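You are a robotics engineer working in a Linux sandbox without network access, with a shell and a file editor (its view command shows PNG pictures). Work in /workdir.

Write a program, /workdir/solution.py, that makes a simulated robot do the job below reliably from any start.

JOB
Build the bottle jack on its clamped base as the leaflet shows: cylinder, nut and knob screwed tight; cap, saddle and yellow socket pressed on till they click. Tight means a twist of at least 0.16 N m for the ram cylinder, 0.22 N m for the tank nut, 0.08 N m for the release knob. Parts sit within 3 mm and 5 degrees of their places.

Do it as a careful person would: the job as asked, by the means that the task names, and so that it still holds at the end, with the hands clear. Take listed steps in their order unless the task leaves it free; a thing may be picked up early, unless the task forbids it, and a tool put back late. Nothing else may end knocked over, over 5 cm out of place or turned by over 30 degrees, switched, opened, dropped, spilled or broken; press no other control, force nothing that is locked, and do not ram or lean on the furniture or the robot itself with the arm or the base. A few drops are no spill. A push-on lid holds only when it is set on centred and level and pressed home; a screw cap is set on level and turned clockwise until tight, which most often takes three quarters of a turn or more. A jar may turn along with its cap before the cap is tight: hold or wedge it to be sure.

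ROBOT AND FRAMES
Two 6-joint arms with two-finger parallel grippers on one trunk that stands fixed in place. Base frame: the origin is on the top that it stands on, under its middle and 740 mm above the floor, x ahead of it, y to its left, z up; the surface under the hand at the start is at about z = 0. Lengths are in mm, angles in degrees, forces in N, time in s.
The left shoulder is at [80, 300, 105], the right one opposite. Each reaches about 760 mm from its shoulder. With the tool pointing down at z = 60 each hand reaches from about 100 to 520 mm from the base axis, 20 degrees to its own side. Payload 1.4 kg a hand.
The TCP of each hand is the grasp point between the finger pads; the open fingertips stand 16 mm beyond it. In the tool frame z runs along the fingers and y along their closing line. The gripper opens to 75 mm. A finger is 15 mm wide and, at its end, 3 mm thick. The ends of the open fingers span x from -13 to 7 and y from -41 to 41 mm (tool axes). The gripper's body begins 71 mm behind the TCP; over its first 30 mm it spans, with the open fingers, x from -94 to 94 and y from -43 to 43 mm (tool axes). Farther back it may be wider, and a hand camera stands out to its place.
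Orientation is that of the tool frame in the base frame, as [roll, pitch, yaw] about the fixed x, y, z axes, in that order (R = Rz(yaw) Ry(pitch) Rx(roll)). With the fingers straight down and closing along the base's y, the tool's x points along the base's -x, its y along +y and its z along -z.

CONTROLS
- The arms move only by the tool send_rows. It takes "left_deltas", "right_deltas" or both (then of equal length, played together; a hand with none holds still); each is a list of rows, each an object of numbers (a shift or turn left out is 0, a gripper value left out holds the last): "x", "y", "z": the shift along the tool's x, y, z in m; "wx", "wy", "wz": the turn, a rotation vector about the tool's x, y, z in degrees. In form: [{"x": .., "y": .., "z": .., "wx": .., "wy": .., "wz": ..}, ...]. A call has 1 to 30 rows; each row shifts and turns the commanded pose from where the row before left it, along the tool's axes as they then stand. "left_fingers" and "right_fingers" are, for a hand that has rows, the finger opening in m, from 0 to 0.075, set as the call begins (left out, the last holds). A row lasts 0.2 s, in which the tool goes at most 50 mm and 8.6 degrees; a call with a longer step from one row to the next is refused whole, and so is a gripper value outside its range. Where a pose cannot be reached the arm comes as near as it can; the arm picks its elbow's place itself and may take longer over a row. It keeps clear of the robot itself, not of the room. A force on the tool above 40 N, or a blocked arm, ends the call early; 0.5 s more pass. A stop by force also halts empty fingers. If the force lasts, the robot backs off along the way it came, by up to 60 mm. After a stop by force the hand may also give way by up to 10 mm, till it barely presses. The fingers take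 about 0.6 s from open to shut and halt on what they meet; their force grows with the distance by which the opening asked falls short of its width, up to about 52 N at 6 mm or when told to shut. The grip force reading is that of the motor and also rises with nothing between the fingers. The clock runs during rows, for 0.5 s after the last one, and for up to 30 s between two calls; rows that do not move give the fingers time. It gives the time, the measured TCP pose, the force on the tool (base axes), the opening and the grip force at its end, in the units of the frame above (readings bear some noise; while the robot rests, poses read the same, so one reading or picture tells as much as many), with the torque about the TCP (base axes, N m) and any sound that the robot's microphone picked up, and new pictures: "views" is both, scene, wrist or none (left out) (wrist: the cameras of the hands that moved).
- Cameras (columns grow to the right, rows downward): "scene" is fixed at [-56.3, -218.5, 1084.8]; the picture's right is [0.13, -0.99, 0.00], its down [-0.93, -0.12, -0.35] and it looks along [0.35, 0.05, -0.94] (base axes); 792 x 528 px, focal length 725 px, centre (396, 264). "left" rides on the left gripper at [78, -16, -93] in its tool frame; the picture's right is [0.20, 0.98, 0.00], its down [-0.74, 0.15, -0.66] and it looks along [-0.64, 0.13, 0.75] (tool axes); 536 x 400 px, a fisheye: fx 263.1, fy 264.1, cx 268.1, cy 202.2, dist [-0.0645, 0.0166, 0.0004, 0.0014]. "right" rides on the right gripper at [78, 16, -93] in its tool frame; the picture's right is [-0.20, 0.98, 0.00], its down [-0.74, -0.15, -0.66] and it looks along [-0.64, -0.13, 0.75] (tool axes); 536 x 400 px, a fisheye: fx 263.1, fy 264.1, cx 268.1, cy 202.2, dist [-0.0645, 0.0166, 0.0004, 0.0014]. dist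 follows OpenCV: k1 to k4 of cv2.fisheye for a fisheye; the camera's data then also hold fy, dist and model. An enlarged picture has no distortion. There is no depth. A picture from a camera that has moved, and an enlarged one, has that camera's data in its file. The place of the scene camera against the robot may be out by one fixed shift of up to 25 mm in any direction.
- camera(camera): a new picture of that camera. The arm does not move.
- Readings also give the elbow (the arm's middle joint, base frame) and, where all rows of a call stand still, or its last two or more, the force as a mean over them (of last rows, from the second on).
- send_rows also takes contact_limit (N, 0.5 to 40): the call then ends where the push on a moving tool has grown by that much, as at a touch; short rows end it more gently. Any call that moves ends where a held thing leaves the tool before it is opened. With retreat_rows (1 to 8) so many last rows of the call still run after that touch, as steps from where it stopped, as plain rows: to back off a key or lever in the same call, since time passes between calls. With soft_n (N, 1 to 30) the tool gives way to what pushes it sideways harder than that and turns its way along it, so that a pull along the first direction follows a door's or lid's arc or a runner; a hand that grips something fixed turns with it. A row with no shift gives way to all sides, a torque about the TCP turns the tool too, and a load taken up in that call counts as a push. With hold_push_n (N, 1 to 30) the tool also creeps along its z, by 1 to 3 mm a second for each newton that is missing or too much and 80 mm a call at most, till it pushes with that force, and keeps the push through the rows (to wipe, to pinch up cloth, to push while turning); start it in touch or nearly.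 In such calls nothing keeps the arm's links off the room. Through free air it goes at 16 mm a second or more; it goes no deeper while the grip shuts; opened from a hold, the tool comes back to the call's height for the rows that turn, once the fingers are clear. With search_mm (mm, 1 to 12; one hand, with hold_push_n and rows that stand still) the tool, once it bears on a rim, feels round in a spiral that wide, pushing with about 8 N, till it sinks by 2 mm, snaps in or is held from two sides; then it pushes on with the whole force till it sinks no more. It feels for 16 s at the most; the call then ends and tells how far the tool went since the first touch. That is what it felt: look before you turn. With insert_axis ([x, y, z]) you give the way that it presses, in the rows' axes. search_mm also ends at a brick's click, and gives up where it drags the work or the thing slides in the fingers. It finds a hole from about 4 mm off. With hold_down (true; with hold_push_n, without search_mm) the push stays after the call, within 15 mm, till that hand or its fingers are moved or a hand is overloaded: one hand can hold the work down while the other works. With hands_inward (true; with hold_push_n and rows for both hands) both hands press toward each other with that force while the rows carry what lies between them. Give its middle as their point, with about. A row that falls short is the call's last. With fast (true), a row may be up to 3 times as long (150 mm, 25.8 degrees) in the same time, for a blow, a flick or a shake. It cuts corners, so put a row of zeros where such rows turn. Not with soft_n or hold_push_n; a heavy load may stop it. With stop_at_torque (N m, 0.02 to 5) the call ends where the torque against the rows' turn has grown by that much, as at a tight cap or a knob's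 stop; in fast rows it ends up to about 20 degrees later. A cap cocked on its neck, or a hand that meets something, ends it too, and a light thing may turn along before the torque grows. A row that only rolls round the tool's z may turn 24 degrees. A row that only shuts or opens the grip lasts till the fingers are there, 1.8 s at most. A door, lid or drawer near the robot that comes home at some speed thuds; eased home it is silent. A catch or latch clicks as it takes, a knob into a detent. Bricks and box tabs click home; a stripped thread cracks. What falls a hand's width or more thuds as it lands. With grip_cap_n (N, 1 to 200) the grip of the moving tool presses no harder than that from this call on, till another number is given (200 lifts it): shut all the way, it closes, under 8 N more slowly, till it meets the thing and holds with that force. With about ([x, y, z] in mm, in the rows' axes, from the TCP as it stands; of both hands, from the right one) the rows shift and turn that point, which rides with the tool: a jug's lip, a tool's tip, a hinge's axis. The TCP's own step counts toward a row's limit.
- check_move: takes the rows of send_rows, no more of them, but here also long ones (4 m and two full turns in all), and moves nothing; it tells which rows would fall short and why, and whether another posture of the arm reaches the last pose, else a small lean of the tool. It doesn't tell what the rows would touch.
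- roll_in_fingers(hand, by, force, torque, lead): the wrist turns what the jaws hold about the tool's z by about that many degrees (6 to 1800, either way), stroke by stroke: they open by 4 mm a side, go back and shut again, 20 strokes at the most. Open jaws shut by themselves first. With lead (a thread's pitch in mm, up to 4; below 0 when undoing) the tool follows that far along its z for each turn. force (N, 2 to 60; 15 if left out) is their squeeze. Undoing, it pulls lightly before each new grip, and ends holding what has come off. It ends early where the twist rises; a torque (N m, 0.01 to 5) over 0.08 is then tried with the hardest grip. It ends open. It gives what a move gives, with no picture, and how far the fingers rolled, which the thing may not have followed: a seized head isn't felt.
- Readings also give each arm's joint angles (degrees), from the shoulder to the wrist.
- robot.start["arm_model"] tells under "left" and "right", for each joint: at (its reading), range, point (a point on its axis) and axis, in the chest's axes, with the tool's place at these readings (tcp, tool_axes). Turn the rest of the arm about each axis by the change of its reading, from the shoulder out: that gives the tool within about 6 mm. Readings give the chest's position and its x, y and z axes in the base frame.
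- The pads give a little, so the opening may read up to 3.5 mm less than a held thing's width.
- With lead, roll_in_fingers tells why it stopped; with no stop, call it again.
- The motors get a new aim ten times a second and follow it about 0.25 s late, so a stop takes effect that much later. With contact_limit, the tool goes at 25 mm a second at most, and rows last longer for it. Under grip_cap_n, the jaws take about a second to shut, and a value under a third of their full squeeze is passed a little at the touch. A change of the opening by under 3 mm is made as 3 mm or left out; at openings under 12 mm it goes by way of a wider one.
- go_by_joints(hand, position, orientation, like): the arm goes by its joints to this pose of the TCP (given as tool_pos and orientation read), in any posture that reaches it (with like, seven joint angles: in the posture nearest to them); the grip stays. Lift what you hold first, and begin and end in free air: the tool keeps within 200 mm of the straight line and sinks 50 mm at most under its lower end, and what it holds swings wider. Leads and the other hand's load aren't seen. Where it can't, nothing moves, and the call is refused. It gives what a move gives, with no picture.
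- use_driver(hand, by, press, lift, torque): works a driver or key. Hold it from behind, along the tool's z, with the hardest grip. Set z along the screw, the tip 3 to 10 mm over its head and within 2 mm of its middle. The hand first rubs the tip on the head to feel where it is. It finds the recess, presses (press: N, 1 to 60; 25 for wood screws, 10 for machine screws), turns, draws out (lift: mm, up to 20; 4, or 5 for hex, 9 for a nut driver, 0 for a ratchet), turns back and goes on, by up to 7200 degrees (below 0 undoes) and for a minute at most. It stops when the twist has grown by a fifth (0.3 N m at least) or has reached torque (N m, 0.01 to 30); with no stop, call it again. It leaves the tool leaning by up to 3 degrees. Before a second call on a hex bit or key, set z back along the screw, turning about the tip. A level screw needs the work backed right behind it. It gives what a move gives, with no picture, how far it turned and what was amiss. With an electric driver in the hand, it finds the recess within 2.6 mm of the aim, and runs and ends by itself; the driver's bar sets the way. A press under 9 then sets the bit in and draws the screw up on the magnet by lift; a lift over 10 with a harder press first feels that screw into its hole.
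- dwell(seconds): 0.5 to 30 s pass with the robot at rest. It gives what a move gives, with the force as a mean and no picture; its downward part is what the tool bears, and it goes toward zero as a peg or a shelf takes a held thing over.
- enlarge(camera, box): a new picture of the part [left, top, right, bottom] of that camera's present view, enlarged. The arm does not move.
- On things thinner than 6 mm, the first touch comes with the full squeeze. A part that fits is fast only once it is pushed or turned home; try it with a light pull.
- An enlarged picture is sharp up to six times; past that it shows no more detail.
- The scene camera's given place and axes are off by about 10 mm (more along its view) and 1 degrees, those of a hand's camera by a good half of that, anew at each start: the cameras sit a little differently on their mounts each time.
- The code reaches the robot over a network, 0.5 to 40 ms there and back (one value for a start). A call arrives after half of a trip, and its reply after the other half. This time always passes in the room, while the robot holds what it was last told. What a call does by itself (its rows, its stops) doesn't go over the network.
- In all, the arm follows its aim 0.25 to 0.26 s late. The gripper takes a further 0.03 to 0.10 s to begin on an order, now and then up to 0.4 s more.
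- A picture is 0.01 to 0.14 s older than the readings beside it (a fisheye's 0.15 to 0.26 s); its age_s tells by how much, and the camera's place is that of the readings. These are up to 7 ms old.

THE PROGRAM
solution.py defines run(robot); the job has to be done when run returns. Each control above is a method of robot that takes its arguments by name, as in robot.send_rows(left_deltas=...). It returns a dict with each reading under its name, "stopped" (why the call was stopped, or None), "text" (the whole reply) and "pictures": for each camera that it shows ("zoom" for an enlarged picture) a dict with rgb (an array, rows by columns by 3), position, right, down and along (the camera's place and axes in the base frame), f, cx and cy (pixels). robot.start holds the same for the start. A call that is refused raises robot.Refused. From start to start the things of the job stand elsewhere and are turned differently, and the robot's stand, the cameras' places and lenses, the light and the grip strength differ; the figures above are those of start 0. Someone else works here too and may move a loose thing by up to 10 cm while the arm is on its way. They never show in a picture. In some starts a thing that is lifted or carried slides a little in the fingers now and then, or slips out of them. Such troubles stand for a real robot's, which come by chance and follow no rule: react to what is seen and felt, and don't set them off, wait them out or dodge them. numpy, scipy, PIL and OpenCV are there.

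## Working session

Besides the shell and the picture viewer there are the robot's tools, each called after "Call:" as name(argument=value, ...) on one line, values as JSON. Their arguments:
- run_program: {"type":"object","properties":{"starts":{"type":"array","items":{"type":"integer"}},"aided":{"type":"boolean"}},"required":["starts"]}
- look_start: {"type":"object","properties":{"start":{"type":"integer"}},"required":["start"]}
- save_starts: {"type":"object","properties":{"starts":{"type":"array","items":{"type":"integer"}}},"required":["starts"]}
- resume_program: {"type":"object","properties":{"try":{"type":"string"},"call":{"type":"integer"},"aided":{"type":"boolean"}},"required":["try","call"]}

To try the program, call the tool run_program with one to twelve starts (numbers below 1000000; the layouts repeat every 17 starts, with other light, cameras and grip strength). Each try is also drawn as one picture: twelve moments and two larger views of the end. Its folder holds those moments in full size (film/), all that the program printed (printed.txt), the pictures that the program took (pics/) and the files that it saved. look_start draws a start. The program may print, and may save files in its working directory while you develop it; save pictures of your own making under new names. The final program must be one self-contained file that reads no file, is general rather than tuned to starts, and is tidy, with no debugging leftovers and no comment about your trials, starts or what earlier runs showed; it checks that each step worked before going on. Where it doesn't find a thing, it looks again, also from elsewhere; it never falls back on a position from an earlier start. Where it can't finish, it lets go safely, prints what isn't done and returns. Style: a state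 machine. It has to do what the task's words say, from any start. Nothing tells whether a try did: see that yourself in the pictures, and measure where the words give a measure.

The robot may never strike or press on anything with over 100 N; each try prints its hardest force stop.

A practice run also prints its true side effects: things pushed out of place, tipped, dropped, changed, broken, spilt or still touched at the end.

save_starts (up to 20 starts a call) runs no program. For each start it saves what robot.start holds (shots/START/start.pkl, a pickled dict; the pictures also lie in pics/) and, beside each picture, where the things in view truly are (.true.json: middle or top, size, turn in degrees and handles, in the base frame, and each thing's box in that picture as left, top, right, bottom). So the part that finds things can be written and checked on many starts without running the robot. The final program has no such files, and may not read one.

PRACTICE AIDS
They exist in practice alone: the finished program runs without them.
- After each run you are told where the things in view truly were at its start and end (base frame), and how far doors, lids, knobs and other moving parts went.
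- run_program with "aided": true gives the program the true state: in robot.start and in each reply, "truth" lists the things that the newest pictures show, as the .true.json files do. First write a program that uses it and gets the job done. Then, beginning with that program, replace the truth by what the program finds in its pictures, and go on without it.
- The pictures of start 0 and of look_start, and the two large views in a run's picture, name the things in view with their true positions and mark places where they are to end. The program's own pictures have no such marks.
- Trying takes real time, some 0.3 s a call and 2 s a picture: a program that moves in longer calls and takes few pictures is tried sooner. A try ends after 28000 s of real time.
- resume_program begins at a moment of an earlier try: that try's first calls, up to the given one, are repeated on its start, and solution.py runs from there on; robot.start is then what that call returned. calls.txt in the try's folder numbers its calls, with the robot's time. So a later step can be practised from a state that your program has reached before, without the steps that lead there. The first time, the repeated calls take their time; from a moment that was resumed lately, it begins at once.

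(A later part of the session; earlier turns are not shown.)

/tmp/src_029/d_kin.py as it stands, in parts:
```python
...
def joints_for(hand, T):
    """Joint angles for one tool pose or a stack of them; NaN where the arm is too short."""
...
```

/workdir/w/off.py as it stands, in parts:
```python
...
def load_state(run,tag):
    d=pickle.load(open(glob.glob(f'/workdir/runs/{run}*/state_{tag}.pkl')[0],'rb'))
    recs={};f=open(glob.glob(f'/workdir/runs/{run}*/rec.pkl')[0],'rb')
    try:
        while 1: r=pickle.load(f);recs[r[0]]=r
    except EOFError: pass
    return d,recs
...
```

View /workdir/w/t2.png

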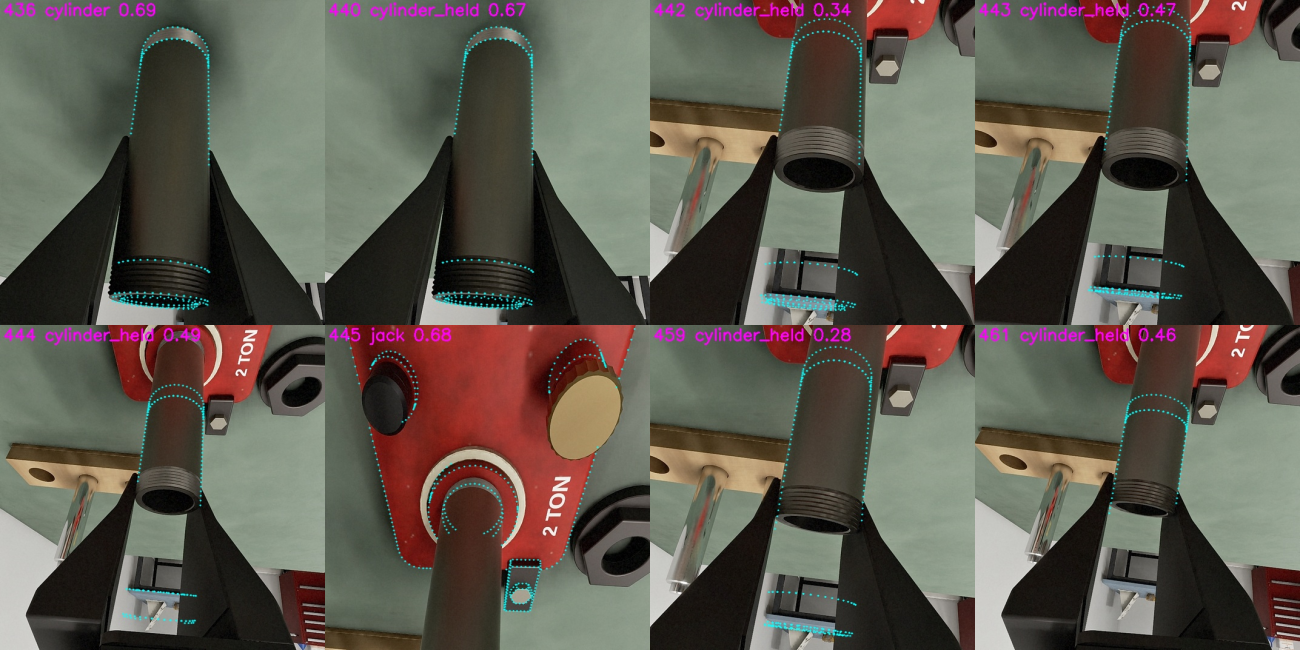

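View /workdir/w/t.png

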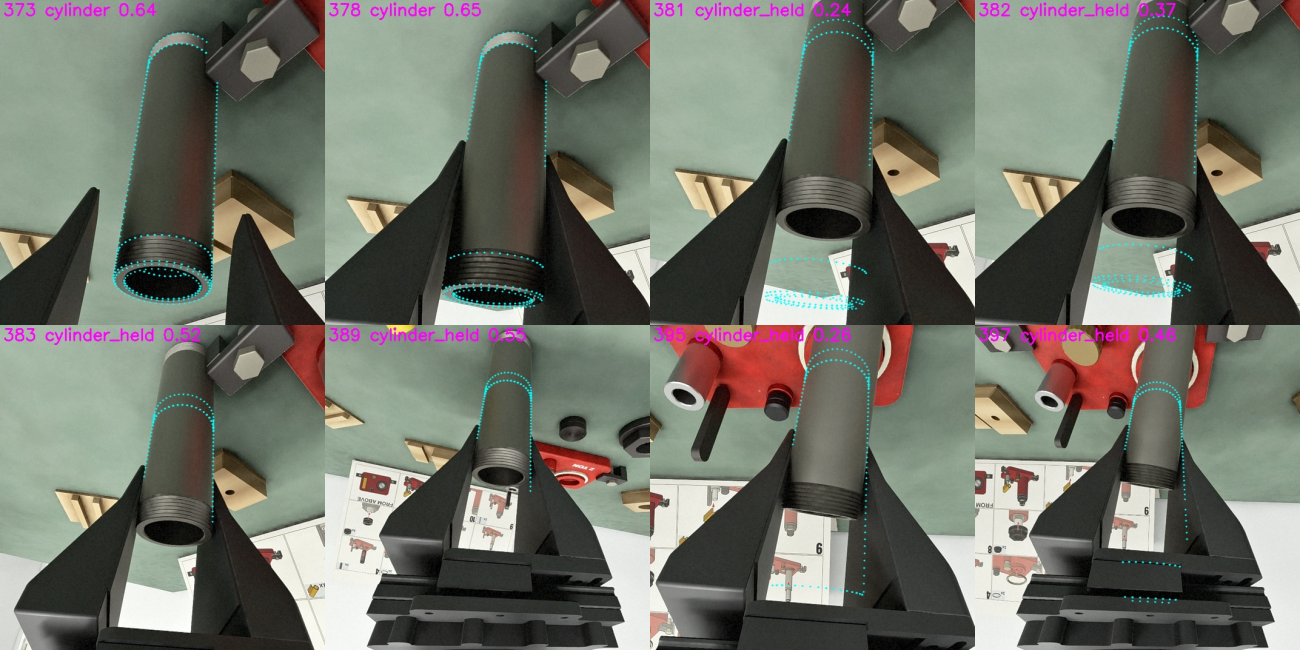

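```bash
cd /workdir; cat src/h_cell.py
```

```text
# ---------------------------------------------------------------------------
# The work cell: robot, cameras and what is known of the things
# ---------------------------------------------------------------------------

WALL = Shape(Hull(box(-1500, 1500, 385, 600, 0, 1500).corners, [(0, 1), (2, 6)]))
LEAFLET_ROOM = Shape(prism([(90, 0), (600, 0), (600, 270), (235, 270)], -1500, 1500, frame=pose(R=Z_TO_X)))
PIXELS_PER_MM = 6.0
FREE_VIEW = unit((0, -0.36, 1))
FOOT_PLATES = Shape(*(box(x - 38, x + 38, y - 102, y + 102, 0, 3) for x, y, _ in ARM_FOOT.values()))
JACK_FRAME = np.array([(-75, -45, 0), (-75, -25, 25), (-45, 55, 0), (118, 55, 0), (148, -25, 25), (148, -45, 0),
                       (118, -65, 0), (-45, -65, 0), (92, 28, 90)])
KINDRED = ({"black", "steel", "white", "pale"}, {"tan", "pale"})


def resting(across, yaw=3.0):
    """How far a thing that rests on the table may be off."""
    return spreads(across, across, 0.3, 0.2, 0.2, yaw)


def pinned_by_ring(picture, guess, cov):
    """A guess at the ram's pose and its doubt, narrowed down by the blue ring at its foot; None if that is not seen."""
    _, _, patches, middles = cv2.connectedComponentsWithStats((picture.colours["blue"] > 0.5).astype(np.uint8))
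    spokes, T = np.array([spin(angle)[:3, 0] for angle in range(0, 360, 6)]), guess
    for _ in range(3):
        X = apply(T, 12 * spokes + 4 * EZ)
        facing = np.maximum(-(spokes @ T[:3, :3].T * unit(X)).sum(1), 1e-6)
        middle = np.average(X, 0, facing ** 2)
        scale = picture.f / middle[2]
        area = facing.mean() * math.pi * 24 * 5.7 * scale ** 2 / unit(middle)[2]
        g = scale * np.c_[np.eye(2), -middle[:2] / middle[2]]
        J = np.c_[g, np.radians(np.cross(middle - T[:3, 3], g))]
        offs = middles[1:][np.abs(np.log(patches[1:, 4] / area)) < 0.45] - picture.project(middle)
        off = min(offs, key=norm, default=None)
        log("ring", patches[1:, 4] / area, off)  # dev
        if off is None or norm(off) > 45 * scale:
            return None
        gain = cov @ J.T @ np.linalg.inv(J @ cov @ J.T + (0.3 * scale) ** 2 * np.eye(2))
        T = twisted(guess, gain @ (off + J @ twist_between(guess, T)))
    return [T], cov - gain @ J @ cov


class Cell:
    def __init__(self, robot):
        self.robot, self.reply = robot, robot.start
        self.lenses = robot.start["pictures"]
        mounts = {hand: inv(reading_pose(self.reply, hand)) @ camera_pose(self.lenses[hand]) for hand in HANDS}
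        self.rig = Rig(dict(mounts, scene=camera_pose(self.lenses["scene"])))
        self.arms = {hand: Arm(self, hand) for hand in HANDS}
        self.things, self.built, self.clicked = {}, [], False
        self.absent, self.tried, self.scene_share = set(), [], 0.0
        self.chance = np.random.default_rng(0)

    def call(self, control, **arguments):
        try:
            self.reply = getattr(self.robot, control)(**arguments)
        except self.robot.Refused as why:
            raise Setback(f"the robot refused a move ({why})") from None
        for arm in self.arms.values():
            arm.note_reply()
        for sound in re.findall(r"snap|click|pop", " ".join(re.findall(r"heard:.*", self.reply["text"]))):
            self.clicked = sound != "pop"
        trace(self, control, arguments)  # dev
        return self.reply

    def missing(self):
        """The things that are still to be looked for."""
        accounted = {*self.things, *self.absent, *(arm.held for arm in self.arms.values())}
        return [name for name in COLOURS if name not in accounted]

    def unknown_height(self):
        """The height up to which things may stand that have not been found."""
        return max([0] + [SHAPES[name].high[2] for name in self.missing() if name not in self.obstacles()])

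    def obstacles(self):
        """Shape, pose and extra berth of all that the arms must keep off."""
        known = {name: (SHAPES[name], T, 8 if name == "leaflet" else 0) for name, T in self.things.items()}
        if "jack" in self.things:
            known["wall"] = WALL, self.things["jack"], 0
            known.setdefault("leaflet", (LEAFLET_ROOM, self.things["jack"], 0))
        return known

    # -- pictures ------------------------------------------------------------

    def stance(self, camera):
        return self.arms[camera].stance() if camera in HANDS else None

    def pixels(self, camera, X):
        """Where points of the camera's frame lie in its plain picture."""
        lens = self.lenses[camera]
        xy = X[:, :2] / np.maximum(X[:, 2:], 1.0)
        if lens.get("model") == "fisheye":
            r = np.linalg.norm(xy, axis=1, keepdims=True) + 1e-9
            angle = np.arctan(r)
            xy = xy / r * angle * np.polyval(np.r_[lens["dist"][::-1], 1], angle ** 2)
        return xy * (lens["f"], lens.get("fy", lens["f"])) + (lens["cx"], lens["cy"])

    def shoot(self, camera, points=None):
        """An enlarged picture that takes in these points of the base frame, or the camera's free view."""
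        size = np.array(self.lenses[camera]["rgb"].shape[1::-1])
        sharpest = math.inf
        if points is not None:
            X = apply(inv(self.rig.camera(self.stance(camera))), points)
            uv, sharpest = np.clip(self.pixels(camera, X), 0, size), PIXELS_PER_MM * max(X[:, 2].mean(), 50)
            middle, half = (uv.min(0) + uv.max(0)) / 2, np.maximum(np.ptp(uv, axis=0) / 2, size[1] / 13)
            frame = np.r_[np.maximum(middle - half, 0), np.minimum(middle + half, size)]
        else:
            frame = np.tile(size, 2) * ((0.2, 0.08, 0.8, 0.62) if camera in HANDS else (0, 0, 1, 1))
        picture = Picture(self.robot.enlarge(camera=camera, box=[int(v) for v in frame])["pictures"]["zoom"], sharpest)
        picture.camera, picture.stance = camera, None
        picture.robot = np.vstack([MAST] + [link_spheres(hand, arm.q)[0, :12] if hand == camera else arm.body()
                                            for hand, arm in self.arms.items()])
        if camera in HANDS:
            arm = self.arms[camera]
            q = joints_for(camera, picture.told @ inv(self.rig.mounts[camera]))
            picture.stance = Stance(camera, q, arm.play, arm.load)
        return picture

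    def cover(self, picture, ignore=()):
        """A test for which points of a picture's frame lie behind the robot or known things."""
        to_camera = inv(self.rig.camera(picture.stance))
        covers = [(SHAPES[name], inv(to_camera @ T), -0.3) for name, T in self.things.items() if name not in ignore]
        spheres = picture.robot[:0] if "robot" in ignore else picture.robot
        if "robot" not in ignore:
            covers.append((FOOT_PLATES, inv(to_camera), 0))
        if picture.camera in HANDS and "robot" not in ignore:
            arm, mount = self.arms[picture.camera], self.rig.mount(picture.camera)
            covers.append((hand_shape(round(arm.value("gripper_width"))), mount, 0.5))
            if arm.held is not None and arm.held not in ignore:
                covers.append((SHAPES[arm.held], inv(arm.grip) @ mount, 0.6))
        centres, radii = apply(to_camera, spheres[:, :3]), spheres[:, 3]
        in_view = picture.contains(picture.project(centres), -2 * picture.f * (radii / np.maximum(centres[:, 2], 1))[:, None])
        centres, radii = centres[in_view], radii[in_view]

        def hidden(X):
            along = np.clip(unit(X) @ centres.T, 0, None)
            hit = (((centres ** 2).sum(1) - along ** 2 < radii ** 2) & (along < np.linalg.norm(X, axis=1)[:, None])).any(1)
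            for shape, back, margin in covers:
                Y, eye = apply(back, X), back[:3, 3]
                near = np.linalg.norm(np.cross(unit(Y - eye), shape.middle - eye), axis=1) < shape.radius + 2
                if near.any():
                    hit[near] |= shape.hides(Y[near], eye, margin)
            return hit

        return hidden

    def viewpoints(self, arm, target, distances, slants):
        """Tool poses, clear of everything, from which the hand's camera sees a point beside its fingers."""
        looks = np.array([rot(EZ * turn) @ rot(EY * (180 - slant)) @ rot(EZ * roll) @ swing(FREE_VIEW, EZ)
                          for slant in slants for turn in range(0, 360, 30) for roll in range(0, 360, 30)])
        T = np.tile(np.eye(4), (len(distances), len(looks), 1, 1))
        T[..., :3, :3] = looks
        T[..., :3, 3] = target - np.array(distances)[:, None, None] * (looks @ FREE_VIEW)
        T = T.reshape(-1, 4, 4) @ inv(self.rig.mount(arm.hand))
        T = T[arm.margin(T) > 4]
        return T[arm.clearance(T, arm.spheres(), parked=True) > 30] if len(T) else T

    def go_to_first(self, arm, poses):
        """Take a hand to the first of these poses that it has a clear way to."""
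        if len(poses):
            arm.other().park()
        for T in poses[:5]:
            path = arm.route(T)
            if path is not None:
                arm.follow(path)
                return True
        return False

    def look_at(self, target, distances, slants, name=None, shun=()):
        """Bring a hand's camera to where it has a point in plain view, away from shunned places; gives the hand."""
        options = []
        for arm in self.arms.values():
            poses = self.viewpoints(arm, target, distances, slants)
            if not len(poses):
                continue
            eyes = (poses @ self.rig.mount(arm.hand))[:, :3, 3]
            costs = (np.abs(arm.joints(poses) - arm.q).max(1) / 200 + np.linalg.norm(eyes - target, axis=1) / 150
                     + abs(norm(target - ARM_FOOT[arm.hand]) - 350) / 150 - unit(eyes - target)[:, 2])
            spots = target + np.vstack([np.eye(3), -np.eye(3)[:2]]) * (0.6 * SHAPES[name].radius if name else 5)
            X, E = np.repeat(spots, len(eyes), 0), np.tile(eyes, (len(spots), 1))
            for other, T in self.things.items():
                if other != name:
                    costs += SHAPES[other].hides(apply(inv(T), X), apply(inv(T), E), 0).reshape(len(spots), -1).sum(0)
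            for place in shun:
                costs += 3 * ramp(unit(eyes - target) @ unit(place - target), 0.6, 1)
            options.append((costs.min(), arm, poses[np.argsort(costs)]))
        for _, arm, poses in sorted(options, key=lambda option: option[0]):
            if self.go_to_first(arm, poses):
                return arm.hand
        return "scene"

    def eye(self, camera):
        return self.rig.camera(self.stance(camera))[:3, 3]

    def fit(self, picture, name, T, cov):
        """An unrefined fit of a thing that should be at T."""
        eye = self.rig.camera(picture.stance)
        guess, doubt = self.rig.expect_thing(picture.stance, T)
        return self.fit_in_view(picture, name, guess, 2 * doubt + both(eye).T @ cov @ both(eye))

    def fit_in_view(self, picture, name, guess, cov):
        colour = COLOURS[name]
        unlike = [other for other, its in dict(COLOURS, robot="black").items()
                  if its != colour and "any" not in (its, colour) and not any({its, colour} <= kin for kin in KINDRED)]
        return Fit(picture, SHAPES[name], guess, cov, self.cover(picture, [name]), colour, self.cover(picture, [name] + unlike))

    def place(self, fit):
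        """A fitted pose in the base frame."""
        return self.rig.camera(fit.picture.stance) @ fit.T

    def sight(self, camera, name, T, cov):
        """A thing's pose as one camera sees it, given where it should be; None if it is not there."""
        shape = SHAPES[name]
        spare = 3 + 2.5 * np.sqrt(cov.diagonal()[:3])
        picture = self.shoot(camera, apply(T, shape.corners) + unit((shape.corners - shape.middle) @ T[:3, :3].T) * spare)
        fit = self.fit(picture, name, T, cov)
        turns = (0, -12, 12, -24, 24) if name == "nut" and cov[5, 5] > 100 else (0,)
        fit.search([fit.guess @ spin(turn) for turn in turns], 2 + len(turns))
        log("sight", camera, name, fit.score, fit.fill, fit.share, twist_between(T, self.place(fit)), fit.tint)  # dev
        keep(picture, name, fit)  # dev
        return self.place(fit) if fit.good() else None

    def sight_held(self, arm, slide, least=0.0):
        """Measure how a hand holds its part, which may have slid between the pads by so many mm, and pivoted.

        Gives the fit's score, or 0 for a fit that is poor or below the `least` score, and that is not used.
        """
        shape, mount, pivot = SHAPES[arm.held], self.rig.mount(arm.hand), min(slide, 8)
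        corners = shape.corners + unit(shape.corners - shape.middle) * (2 + 1.5 * slide)
        picture = self.shoot(arm.hand, apply(arm.tool() @ arm.grip, corners))
        lever = both(mount).T @ twist_columns(np.eye(3), 4 * EZ, arm.grip[:3, 3])
        creep, down = 0.1 + min(slide, 5) * (0.1 if shape.glossy else 0.5), np.r_[arm.tool()[2, :3] * (1, 0, 1), 0, 0, 0]
        cov = lever @ (spreads(creep, 0.4, creep, 0.5, pivot, 0.5) + slide ** 2 * np.outer(down, down)) @ lever.T
        variants = [inv(mount) @ pose(4 * EZ + drop * down[:3], rot(EY * a)) @ pose(-4 * EZ) @ arm.grip
                    for drop in np.arange(0, 3 * slide, 5)
                    for a in sorted(range(-3 * int(pivot / 1.2), 3 * int(pivot / 1.2) + 1, 3), key=abs)]
        if arm.held == "ram":
            variants, cov = pinned_by_ring(picture, variants[0], cov) or (variants, cov)
        fit = self.fit_in_view(picture, arm.held, variants[0], cov).search(variants, 3 + len(variants) // 15)
        log("held", arm.held, fit.score, fit.fill, fit.share, twist_between(arm.tool() @ arm.grip, arm.tool() @ mount @ fit.T), fit.tint)  # dev
        keep(picture, arm.held + "_held", fit)  # dev
        if not fit.good() or fit.score < least:
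            return 0.0
        arm.grip = mount @ fit.T
        return fit.score

    # -- calibration ---------------------------------------------------------

    def sight_fingers(self, arm):
        """Measure where the hand's camera sits against its fingers."""
        opening = arm.value("gripper_width")
        picture = self.shoot(arm.hand, apply(arm.tool(), [(0, side * (opening / 2 + 22), z)
                                                           for side in (1, -1) for z in (28, -25)]))
        guess, cov = self.rig.prior(self.rig.expect_fingers, picture.stance)
        nearer = unit(guess[:3, 3]) * min(6.0, math.sqrt(cov[2, 2]))
        fit = Fit(picture, hand_shape(opening), guess, cov).search([shifted(guess, nearer * k) for k in (0, -1, 1)], 5)
        log("fingers", arm.hand, opening, fit.score, twist_between(guess, fit.T))  # dev
        if fit.score > 0.55:
            self.rig.learn(self.rig.expect_fingers, picture.stance, fit)
        return fit.score > 0.55

    def sight_jack(self, camera):
        """Measure a camera's pose against the jack's base, and learn from it."""
        picture = self.shoot(camera, apply(self.rig.jack(), JACK_FRAME))
        guess, cov = self.rig.prior(self.rig.expect_jack, picture.stance)
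        cov = cov + spreads(1, 1, 1, 0.2, 0.2, 0.2)
        sight = unit(guess[:3, 3])
        depth, roll = math.sqrt(sight @ cov[:3, :3] @ sight), math.sqrt(sight @ cov[3:, 3:] @ sight)
        variants = [twisted(guess, np.r_[sight * a, sight * b]) for a in ((0, -12, 12) if depth > 6 else (0,))
                    for b in ((0, -3.5, 3.5, -7, 7) if roll > 2 else (0,))]
        fit = Fit(picture, SHAPES["jack"], guess, cov, self.cover(picture, ["jack"])).search(variants)
        good = fit.score > 0.5 and fit.share > 0.25
        log("jack", camera, fit.score, fit.share, twist_between(guess, fit.T))  # dev
        keep(picture, "jack", fit)  # dev
        self.scene_share += good * fit.share * (camera == "scene")
        return self.learn_from(fit) if good else None

    def learn_from(self, fit):
        """Add a fit of the jack to the calibration; what is known of the things moves along with the jack."""
        before = self.rig.jack()
        self.rig.learn(self.rig.expect_jack, fit.picture.stance, fit)
        self.things = {name: self.rig.jack() @ inv(before) @ T for name, T in dict(self.things, jack=before).items()}
        return self.place(fit)

    def calibrate(self, arm):
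        """Look at the fingers, then at the jack from the postures that tell most about the arm's errors."""
        def news(T):
            _, J, scatter = self.rig.expect_jack(Stance(arm.hand, arm.joints(T)))
            return np.linalg.slogdet(J @ self.rig.cov @ J.T + 3 * scatter)[1] - np.linalg.slogdet(scatter)[1]

        openings, sightings = [25, 75], 0
        for _ in range(12):
            poses = self.viewpoints(arm, apply(self.rig.jack(), (36, 0, 20)), (280, 350, 430, 520), (15, 32, 48, 60))
            poses = sorted(self.chance.permutation(poses)[:12], key=news, reverse=True)
            if not self.go_to_first(arm, poses):
                continue
            if openings and arm.jaws(openings[0]) and self.sight_fingers(arm):
                openings.pop(0)
            sightings += self.sight_jack(arm.hand) is not None
            if self.scene_share < 0.8:
                self.sight_jack("scene")
            if sightings >= 5 and not openings:
                break
        return sightings >= 2
```

```bash
cd /workdir; sed -n '/^class Fit/,$p' src/c_pic.py; cat w/a23.py; cat w/a22.py | head -40
```

```text
class Fit:
    """A shape's pose in a picture's camera frame, refined on the picture's edges.

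    `guess` and `cov` are the prior. `hidden(X)` tells which points other things cover, and
    `alike(X)` which of them things of the same colour cover. `score` tells how well the edges
    agree, `tint` how much of the outline has the colour, `fill` that less how much of its fringe
    has it, and `share` how much is in view.
    """

    def __init__(self, picture, shape, guess, cov, hidden=None, colour=None, alike=None):
        self.picture, self.shape, self.guess = picture, shape, guess
        self.hidden, self.colour, self.alike = hidden, colour, alike
        self.prior = np.linalg.inv(cov)
        self.T, self.info, self.pull = guess, np.zeros((6, 6)), np.zeros(6)
        self.score, self.tint, self.fill, self.share = 0.0, 0.0, 0.0, 0.0
        self.middle = apply(guess, shape.middle)
        self.extent = picture.f * shape.radius / max(self.middle[2], 30)
        self.shrink = int(np.clip(self.extent / 35, 1, 5))
        J = self.jacobian(np.array([self.middle] * 2), np.eye(2), guess)
        self.scatter = J @ cov @ J.T + 0.01 * np.eye(2)
        self.gain = cov @ J.T @ np.linalg.inv(self.scatter)

    def samples(self, T, covered=True):
        X, tangents = self.shape.visible_edges(inv(T)[:3, 3])
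        X, tangents = apply(T, X), tangents @ T[:3, :3].T
        keep = (X[:, 2] > 15) & (np.abs((unit(X) * tangents).sum(1)) < 0.985)
        if covered:
            keep &= self.picture.contains(self.picture.project(X))
            if self.hidden and keep.any():
                keep[keep] = ~self.hidden(X[keep])
            self.share = float(keep.mean()) if len(keep) else 0.0
        return X[keep], self.picture.edge_normals(X[keep], tangents[keep])

    def jacobian(self, X, normals, T):
        if self.shape.glossy:
            X = apply(T, apply(inv(T), X) * EZ)
        g = np.c_[normals, -(normals * X[:, :2]).sum(1) / X[:, 2]] * (self.picture.f / X[:, 2:])
        return np.c_[g, np.radians(np.cross(X - T[:3, 3], g))]

    def solve(self, J, offsets, weights, T):
        info = (J.T * weights) @ J
        pull = (J.T * weights) @ offsets
        return np.linalg.solve(info + self.prior, pull - self.prior @ twist_between(self.guess, T)), info, pull

    def refine(self, spreads=(4, 2.5, 1.5, 1, 0.8)):
        for spread in spreads:
            X, normals = self.samples(self.T)
            if len(X) < 12:
                self.score = 0.0
                return self
            offsets, clear = self.picture.nearest_edges(self.picture.project(X), normals, spread)
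            J, left = self.jacobian(X, normals, self.T), offsets
            trust = 1 / (0.6 ** 2 + 0.07 ** 2 * len(X))
            for width in (1.5, 0.9, 0.6, 0.45):
                agree = clear / (1 + (left / (width * spread + 0.5)) ** 2) ** 2
                step, self.info, pull = self.solve(J, offsets, agree * trust, self.T)
                left = offsets - J @ step
            self.T, self.pull = twisted(self.T, step), pull - self.info @ step
            self.score = float(np.mean(clear * np.exp(-0.5 * (left / 1.3) ** 2)))
        return self

    def shifts(self, step, limit):
        """The grid of pixel shifts that the prior allows, and how unlikely each is."""
        cov = self.scatter + step ** 2 * np.eye(2)
        reach = int(min(3.2 * math.sqrt(cov.diagonal().max()) / step, limit))
        shifts = step * np.stack(np.meshgrid(*[np.arange(-reach, reach + 1)] * 2), -1)
        return shifts, 0.008 * ((shifts @ np.linalg.inv(cov)) * shifts).sum(-1)

    def edge_starts(self, variants, count):
        """The likeliest poses, each with its score, found by sliding the edges of each variant over the picture."""
        (shifts, unlikely), found = self.shifts(self.shrink, 260 / self.shrink), []
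        for T in variants:
            X, normals = self.samples(T, covered=len(shifts) < 30)
            if len(X) < 12:
                continue
            X, normals = X[::len(X) // 250 + 1], normals[::len(X) // 250 + 1]
            scores = self.picture.shift_scores(self.picture.project(X), normals, self.shrink, len(shifts) // 2) - unlikely
            peaks = np.argwhere(scores >= cv2.dilate(scores, np.ones((5, 5))))
            for v, u in peaks[np.argsort(-scores[tuple(peaks.T)])[:count]]:
                found.append((scores[v, u], twisted(T, self.gain @ shifts[v, u])))
        found.sort(key=lambda f: -f[0])
        return [(score, T) for score, T in found[:count] if score > 0.75 * found[0][0]]

    def window(self):
        """A coarse grid of sight lines around the guess, and how far each shows the thing's colour."""
        picture, step = self.picture, self.extent / CELLS
        half = len(self.shifts(step, 3 * CELLS)[0]) // 2 + 18
        uv = picture.project(self.middle) + step * np.stack(np.meshgrid(*[np.arange(-half, half + 1)] * 2), -1)
        colour = cv2.blur(picture.colours[self.colour], (int(step / 2) | 1,) * 2)
        colour, rays = cv2.remap(colour, uv.astype(np.float32), None, cv2.INTER_LINEAR), picture.ray(uv)
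        flat = rays.reshape(-1, 3)
        unseen = (self.hidden(flat * norm(self.middle)) | self.alike(flat * FAR)).reshape(colour.shape)
        return rays, np.where(unseen | ~picture.contains(uv, 0), UNSEEN, colour)

    def in_sight(self):
        """The share of the silhouette and its fringe whose colour can be judged."""
        return float((np.abs(self.stencil(self.T, self.window[0])) * (self.window[1] != UNSEEN)).sum() / 2)

    def stencil(self, T, rays):
        """Weights that average over the shape's silhouette, less the average over its fringe."""
        X, eye = apply(inv(T), FAR * rays.reshape(-1, 3)), inv(T)[:3, 3]
        inside = self.shape.hides(X, eye, 0, self.shape.plain).reshape(rays.shape[:2]).astype(np.float32)
        whole = self.shape.hides(X, eye, 0).reshape(inside.shape) if self.shape.plain else inside > 0
        fringe = cv2.dilate(inside, cv2.getStructuringElement(cv2.MORPH_ELLIPSE, (5, 5))) * ~whole
        return inside / max(inside.sum(), 1) - fringe / max(fringe.sum(), 1)

    def table_within(self):
        """The share of the whole silhouette in which the bare table shows."""
        X = FAR * self.window[0].reshape(-1, 3)
        uv = self.picture.project(X[self.shape.hides(apply(inv(self.T), X), inv(self.T)[:3, 3], 0)])
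        u, v = np.round(uv[self.picture.contains(uv)]).astype(int).T
        return float(self.picture.colours["green"][v, u].sum() / max(len(uv), 1))

    def ring_shown(self):
        """How clearly a rod's ring shows where it should, from -0.5 to 0.5; 0 if that place is out of sight."""
        facing = unit(inv(self.T)[:3, 3] * (1, 1, 0)) * self.shape.high[0]
        X = apply(self.T, facing + np.outer((3.5, 4.5, 5.5, 8, 9.5, 11), EZ))
        uv = self.picture.project(X)
        if not self.shape.ring or self.hidden(X).any() or not self.picture.contains(uv).all():
            return 0.0
        u, v = np.round(uv).astype(int).T
        ring, beside = self.picture.colours[self.shape.ring][v, u].reshape(2, -1).mean(1)
        return max(ring - beside, 0) - 0.5

    def colour_starts(self, variants):
        """For each variant, how well and where its silhouette fits the colour best; the best first."""
        (rays, colour), found = self.window, []
        shifts, unlikely = self.shifts(self.extent / CELLS, 3 * CELLS)
        reach = len(shifts) // 2
        for T in variants:
            scores = cv2.matchTemplate(colour, self.stencil(T, rays[reach:-reach, reach:-reach]), cv2.TM_CCORR) - unlikely
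            found.append((float(scores.max()), twisted(T, self.gain @ shifts.reshape(-1, 2)[scores.argmax()])))
        return sorted(found, key=lambda f: -f[0])

    def merit(self):
        if self.colour:
            weighed = self.stencil(self.T, self.window[0]) * self.window[1]
            self.tint, self.fill = float(weighed[weighed > 0].sum()), float(weighed.sum())
        if self.shape.plain:
            self.fill -= 2 * max(self.table_within() - 0.08, 0)
        off = twist_between(self.guess, self.T)
        return self.score * min(1.0, 0.6 + self.share) + 0.6 * self.fill + 0.3 * self.ring_shown() - 0.003 * off @ self.prior @ off

    def search(self, variants=None, count=3):
        """The best of the fits from several starts."""
        variants, shrink, fits = variants or [self.guess], self.shrink, []
        starts = [T for _, T in self.edge_starts(variants, count)] + variants[:count > 1]
        if self.colour:
            starts += [T for score, T in self.colour_starts(variants)[:1] if score > 0.4]
        for self.T in starts:
            self.refine([2.0 * shrink, 1.3 * shrink, 0.8 * shrink + 0.5, 0.4 * shrink + 0.6])
            fits.append((self.merit(), self.T))
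        if fits:
            self.T = max(fits, key=lambda fit: fit[0])[1]
            self.refine((1.5, 1, 0.8)).merit()
        return self

    def good(self):
        coloured = self.colour in (None, "steel", "white") or self.tint > 0.15
        return coloured and self.share > 0.15 and self.score > (0.3 if self.fill > 0.7 else 0.42)


def spreads(*sigmas):
    return np.diag(np.square(np.array(sigmas, float)))


from a19 import *
import lib
out=[]
lib.log=lambda *a:out.append(a)
for name in ('knob','cap','seal','cylinder','ram','tank','saddle','plunger'):
  n=w=0;o=[]
  for run in sys.argv[1:]:
    for k,c,a,f,l,p in held_cases(run,name):
        pic=load_pic(f,c,a.hand,6*norm(apply(inv(c.rig.mount(a.hand))@a.grip,SHAPES[name].middle)));c.shoot=lambda *x:pic;out.clear();a.grips=lambda n:True;g=a.tool()@a.grip
        if p[2]-PARTS[name].seat[2]<PARTS[name].fine+1 and norm(p[:2]-PARTS[name].seat[:2])<6: continue
        watch_grip(c,a,2);hs=[h for h in out if h[0]=='held'];n+=1;w+=len(hs)>1
        d=norm((a.tool()@a.grip-g)[:3,3]-np.array(l.split("[")[2].split()[:3],float))
        if d>1.8: o.append(f'{run[-3:]}:{k} z{p[2]:.0f} '+'/'.join(f'{h[2]:.2f}' for h in hs)+f' d{d:.1f} ({l.split()[3]})')
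  print(name,n,w,*o,sep=' | ',flush=True)
from a19 import *
import lib
out=[]
lib.log=lambda *a:out.append(a)
name=sys.argv[1]
for run in sys.argv[2:]:
    o=[]
    for k,c,a,f,l,p in held_cases(run,name):
        pic=load_pic(f,c,a.hand);c.shoot=lambda *x:pic;out.clear();a.grips=lambda n:True;t=time.time();g=a.grip
        watch_grip(c,a,1.5);hs=[h for h in out if h[0]=='held']
        o.append(f'{k} z{p[2]:.0f} '+'/'.join(f'{h[2]:.2f} {norm(h[5][:3]):.0f}' for h in hs)+f'={norm((a.grip-g)[:3,3]):.1f} ({l.split()[3]})')
    print(run[-3:],*o[:7],sep=' | ')
```

```bash
cd /workdir; w/lg 034_start163 626 660 | cut -c1-200; cd w; cat a19.py; python3 - <<'E'
from off import *
d,recs=load_state('034_start163','tank')
for k in range(636,660):
    if k in recs: r=recs[k];print(k,r[1],joints_for(r[1],r[2]).round(1),joints_for(r[1],r[3]).round(1))
E
```

```text
626 sight left nut 0.68 0.72 0.98 [-0.11 -0.08 0.14 0.02 -0.14 -0.48] 0.95
627 > l 6 1035.7 [-71.3 -198.8 29.5] tilt [26.9 -10.1] F [-0.2 0.3 0.7] L [-0.9 -0.5 -0.4] Tz -0.02 w 58.4 0.0
628 > l 3 1036.8 [-69.3 -198.4 27.5] tilt [26.8 -10.1] F [-0.4 0.8 0.8] L [-2. -0.2 -0.3] Tz -0.03 w 58.4 0.1
629 > l 3 1037.9 [-69. -199.3 26.8] tilt [26.9 -10.2] F [0.5 0. -0.1] L [-2.2 0.1 0.4] Tz 0.01 w 58.4 0.0
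630 > l 3 cap=45 fingers=0.0 1039.3 [-68.9 -199.4 26.8] tilt [26.9 -10.2] F [0.9 1.1 -0.1] L [-2.1 0.2 0.4] Tz -0.02 w 54.8 42.6
631 > l 3 cap=200 fingers=0.06 1040.4 [-68.9 -199.4 26.8] tilt [26.9 -10.2] F [-0.1 -0.3 -0.] L [-0. -0. 0.] Tz 0.05 w 60.0 0.0
632 > l 3 1041.5 [-68.7 -199.5 27.5] tilt [26.9 -10.1] F [1.2 0.6 -1.3] L [0.1 0.3 0.8] Tz 0.03 w 60.0 0.1
633 > l 3 1042.6 [-68.4 -200.1 28.7] tilt [27. -10.2] F [-0.1 0.1 -0.8] L [0.8 0.7 0.4] Tz 0.01 w 60.0 0.1
634 > l 3 1043.8 [-69.7 -198.4 28.9] tilt [26.8 -10.1] F [-1.1 -0.8 0.6] L [-0.1 -0.1 -0.1] Tz -0.03 w 60.0 0.1
635 > l 3 1044.9 [-69.6 -198.5 28.9] tilt [26.8 -10.1] F [0.5 0.6 0.4] L [-1. -0.7 -0.6] Tz -0.01 w 60.0 0.1
636 > l 3 1046.0 [-68.6 -200. 28.] tilt [26.9 -10.2] F [0.8 0.7 0.3] L [-0.4 -0.2 -0.3] Tz -0.02 w 60.0 0.1
637 > l 3 1047.1 [-68.6 -200. 28.] tilt [26.9 -10.2] F [0.4 0.9 -0.3] L [0.3 0.1 -0.] Tz 0.01 w 60.0 0.1
638 > l 3 cap=45 fingers=0.0 1048.8 [-68.1 -200.1 28.5] tilt [26.9 -10.1] F [0. 0.1 0.1] L [0.4 0.5 -0.5] Tz -0.02 w 44.0 41.2
639 sight left nut 0.64 0.59 0.83 [-0.44 0.69 -0.43 2.39 -0.01 0.46] 0.91
640 > l 3 1050.2 [-65. -201.7 -1.] tilt [2.2 -0.2] F [-0.6 -0.1 -2.6] L [-1.8 -2.4 3.6] Tz 0.03 w 44.0 41.0
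641 > l 6 1051.9 [-66.8 -200.5 17.2] tilt [2.6 -0.5] F [0.4 -0.5 -3.8] L [-2.8 -4.1 6.5] Tz 0.0 w 44.0 41.5
642 held nut 0.63 0.64 0.83 [0.11 -0.23 -0.14 0.13 -0.09 -0.03] 0.92
643 held nut 0.68 0.67 0.84 [0.13 -0.5 1.68 -1.08 -1.49 -0.04] 0.92
643 STATE carry nut
644 > l 30 1055.2 [-101.5 -155.5 113.7] tilt [9.9 -13.1] F [2.4 4.1 -1.1] L [48. -222.6 -93.] Tz -0.1 w 44.0 41.4 left hand out of reach, approached as far as the arm can: row 7 (row 7: joint 4 at its
644 SETBACK carry out of reach, approached as far as the arm can: row 7 (row 7: joint 4 at its end (1 is at the shoulder); short by 6.0 mm and 1.0 degrees)
644 STATE recover nut
645 > r 0 seconds=1 1056.7 [712.9 -201.4 332.6] tilt [32.8 23.8] F [0.3 0.2 0.6] L [-2.4 -0.2 0.3] Tz 0.0 w 74.4 0.1
645 STATE carry nut
646 > l 30 1058.2 [-105.9 -149. 120.4] tilt [10.9 -14.4] F [-2.5 -1. -4.1] L [42. -226. -99.4] Tz -0.02 w 44.0 41.5 left hand out of reach, approached as far as the arm can: row 2 (row 2: joint 4 at i
646 SETBACK carry out of reach, approached as far as the arm can: row 2 (row 2: joint 4 at its end (1 is at the shoulder); short by 19.0 mm and 3.0 degrees)
646 STATE recover nut
647 > r 0 seconds=1 1059.7 [712.9 -201.5 332.5] tilt [32.8 23.8] F [0.3 0.1 0.6] L [-2.3 -0.2 0.4] Tz 0.03 w 74.4 0.1
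647 STATE put_aside nut
648 > l 30 1061.1 [-107.2 -145.2 124.1] tilt [11.2 -15.3] F [0.4 3. -1.5] L [-2. -225.5 -97.9] Tz -0.07 w 44.0 41.6 left hand out of reach, approached as far as the arm can: row 1 (row 1: joint 4 at i
648 SETBACK put_aside out of reach, approached as far as the arm can: row 1 (row 1: joint 4 at its end (1 is at the shoulder); short by 7.0 mm and 1.0 degrees)
648 STATE recover nut
649 > r 0 seconds=1 1062.6 [712.9 -201.5 332.5] tilt [32.8 23.8] F [0.7 -0.2 0.5] L [-2.3 -0.2 0.4] Tz 0.02 w 74.4 0.0
649 STATE carry nut
650 > l 30 1064.0 [-108. -142.3 127.2] tilt [11.4 -16.1] F [-2.3 -1.6 -4.6] L [35.8 -228.1 -105.9] Tz -0.03 w 44.0 41.2 left hand out of reach, approached as far as the arm can: row 1 (row 1: joint 4 
650 SETBACK carry out of reach, approached as far as the arm can: row 1 (row 1: joint 4 at its end (1 is at the shoulder); short by 7.0 mm and 1.0 degrees)
650 STATE recover nut
651 > r 0 seconds=1 1065.5 [712.9 -201.5 332.5] tilt [32.8 23.8] F [0.5 0. 0.5] L [-2.3 -0.2 0.4] Tz -0.01 w 74.4 0.0
651 STATE put_aside nut
652 > l 30 1067.0 [-111.9 -134.4 134.9] tilt [12.2 -17.6] F [0.4 -0.2 -2.8] L [-11.9 -230.1 -108.1] Tz 0.02 w 44.0 41.0 left hand out of reach, approached as far as the arm can: row 2 (row 2: joint 4 
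652 SETBACK put_aside out of reach, approached as far as the arm can: row 2 (row 2: joint 4 at its end (1 is at the shoulder); short by 19.0 mm and 3.0 degrees)
652 STATE recover nut
653 > r 0 seconds=1 1068.5 [712.9 -201.5 332.5] tilt [32.8 23.8] F [0.3 0.1 0.6] L [-2.3 -0.2 0.4] Tz -0.03 w 74.4 0.1
653 STATE carry nut
654 > l 30 1071.8 [-125.4 -59.5 210.3] tilt [15.9 -34.1] F [0.4 1.6 -2.4] L [-40.6 -243.3 -184.1] Tz -0.03 w 44.0 41.2 left hand out of reach, approached as far as the arm can: row 11 (row 11: joint 4
654 SETBACK carry out of reach, approached as far as the arm can: row 11 (row 11: joint 4 at its end (1 is at the shoulder); short by 13.0 mm and 6.0 degrees)
654 STATE recover nut
655 > r 0 seconds=1 1073.4 [713. -201.4 332.1] tilt [32.8 23.8] F [0.2 -0.3 0.6] L [-2.3 -0.1 0.8] Tz 0.02 w 74.4 0.0
655 STATE put_aside nut
656 > l 30 1080.2 [78.8 -134.5 74.3] tilt [-11. -6.6] F [0.2 0.1 -2.1] L [-20.5 -43.8 -50.] Tz 0.05 w 44.0 41.2
657 > l 11 1082.9 [123.8 -153.6 20.] tilt [-0.9 -0.2] F [0.3 0. -1.1] L [-1.1 7.4 3.8] Tz 0.05 w 44.0 40.8
658 held nut 0.63 0.51 0.84 [-0.08 0.13 -0.17 0.36 -0.29 0.07] 0.92
659 held nut 0.61 0.51 0.83 [-0.02 0.22 0.44 2.18 -1.06 0.22] 0.92
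660 > l 4 1084.5 [118.5 -155.8 12.] tilt [-0.1 -0.3] F [1. -1.8 -2.2] L [-0.5 6.3 3.7] Tz -0.02 w 44.0 41.0
from off import *
import re
def held_cases(run,name='ram'):
    d,recs=load_state(run,name);pics=pics_by_call(run);L=open(glob.glob(f'/workdir/runs/{run}*/log.txt')[0]).read().split('\n');last=None
    for l in L:
        m=re.match(r'\[(\d+)\|',l)
        if not m: continue
        k=int(m[1])
        if ' > ' in l and k in recs and recs[k][7]==name:
            v=re.findall(r'\[([^\]]*)\]',l);last=(k,np.array(v[1].split(),float),np.array(v[2].split(),float),float(l.split(' w ')[1].split()[0]))
        if f' held {name}' in l and last:
            c=make_cell(d,recs,k);h=recs[last[0]][1];a=c.arms[h];c.reply[h+'_gripper_width']=last[3]
            z=unit(np.r_[np.radians(last[2]),1]);T=c.rig.jack()@pose(last[1],swing(EZ,z));a.grip=inv(a.tool())@T;a.held=name;c.things.pop(name,None)
            o=a.other();o.held=None
            yield k,c,a,pics[k],l,last[1]
if __name__=='__main__':
  for run in sys.argv[1:]:
    for k,c,a,f,l,p in held_cases(run):
        pic=load_pic(f,c,a.hand);c.shoot=lambda *x:pic
        c.sight_held(a,1.5)
        T=inv(c.rig.mount(a.hand))@a.grip;eye=inv(T)[:3,3]
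        zs=np.arange(-3,16,0.25);u=unit(eye*(1,1,0))*12
        uv=pic.project(apply(T,u+np.outer(zs,EZ))).astype(np.float32)
        col=cv2.remap(pic.rgb.astype(np.float32),uv[None],None,cv2.INTER_LINEAR)[0];bl=np.log(col[:,2]+6)-np.log(col[:,0]+6)
        print(run,k,zs[bl>0.5][[0,-1]] if (bl>.5).any() else None,col[bl.argmax()],bl.max(),angle_between(eye,EZ),pic.f/norm(eye))
        break
636 left [ 36.    1.6  49.6 -24.5 -15.6  25.2] [ 35.8   1.6  49.4 -24.4 -15.5  25.2]
637 left [ 35.9   1.6  49.4 -24.5 -15.6  25.2] [ 35.8   1.6  49.4 -24.4 -15.5  25.2]
638 left [ 35.9   1.6  49.4 -24.5 -15.6  25.2] [ 35.9   1.4  49.5 -24.3 -15.6  25.4]
640 left [ 35.9   1.4  49.4 -23.1 -16.1  25.4] [ 35.7   1.5  49.5 -24.3 -15.7  25.5]
641 left [ 35.9  -1.7  46.6 -17.3 -16.1  25.4] [ 36.   -1.4  46.9 -19.4 -15.6  25.4]
644 left [-64.5  23.1  16.1 -19.6  23.7 -53.8] [ 36.1  -9.3  24.8  -3.6 -15.3  25.3]
645 right [-54.4 -25.  -10.   -8.1  -0.4  -0.3] [-53.3 -24.9  -9.9  -8.4  -1.3  -1. ]
646 left [-64.5  23.1  16.1 -19.6  23.7 -53.8] [ 36.1  -9.3  22.9  -3.3 -15.4  25.5]
647 right [-54.4 -25.  -10.   -8.1  -0.4  -0.3] [-53.3 -24.9  -9.8  -8.4  -1.3  -0.9]
648 left [-72.8  19.9  20.8 -18.2  23.8 -47.8] [ 36.   -9.4  21.9  -3.3 -15.8  25.7]
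649 right [-54.4 -25.  -10.   -8.1  -0.4  -0.3] [-53.3 -24.9  -9.8  -8.4  -1.3  -0.9]
650 left [-64.6  23.1  16.1 -19.6  23.7 -53.8] [ 36.   -9.5  21.2  -3.3 -16.1  25.7]
651 right [-54.4 -25.  -10.   -8.1  -0.4  -0.3] [-53.3 -24.9  -9.8  -8.4  -1.3  -0.9]
652 left [-72.8  19.9  20.8 -18.2  23.8 -47.8] [ 36.1  -9.4  19.   -3.2 -16.6  26. ]
653 right [-54.4 -25.  -10.   -8.1  -0.4  -0.3] [-53.3 -24.9  -9.8  -8.4  -1.3  -0.9]
654 left [-64.7  23.1  16.1 -19.6  23.7 -53.8] [ 26.2  -4.   -5.3  -2.2 -14.7  21.1]
655 right [-54.4 -25.  -10.   -8.1  -0.4  -0.3] [-53.4 -24.9  -9.7  -8.5  -1.2  -0.9]
656 left [-72.9  19.9  20.8 -18.2  23.8 -47.8] [-55.2  10.6  14.6 -10.1  15.1 -31.6]
657 left [-72.9  19.9  20.8 -18.2  23.8 -47.8] [-72.7  20.5  19.9 -19.4  23.  -47.9]
```

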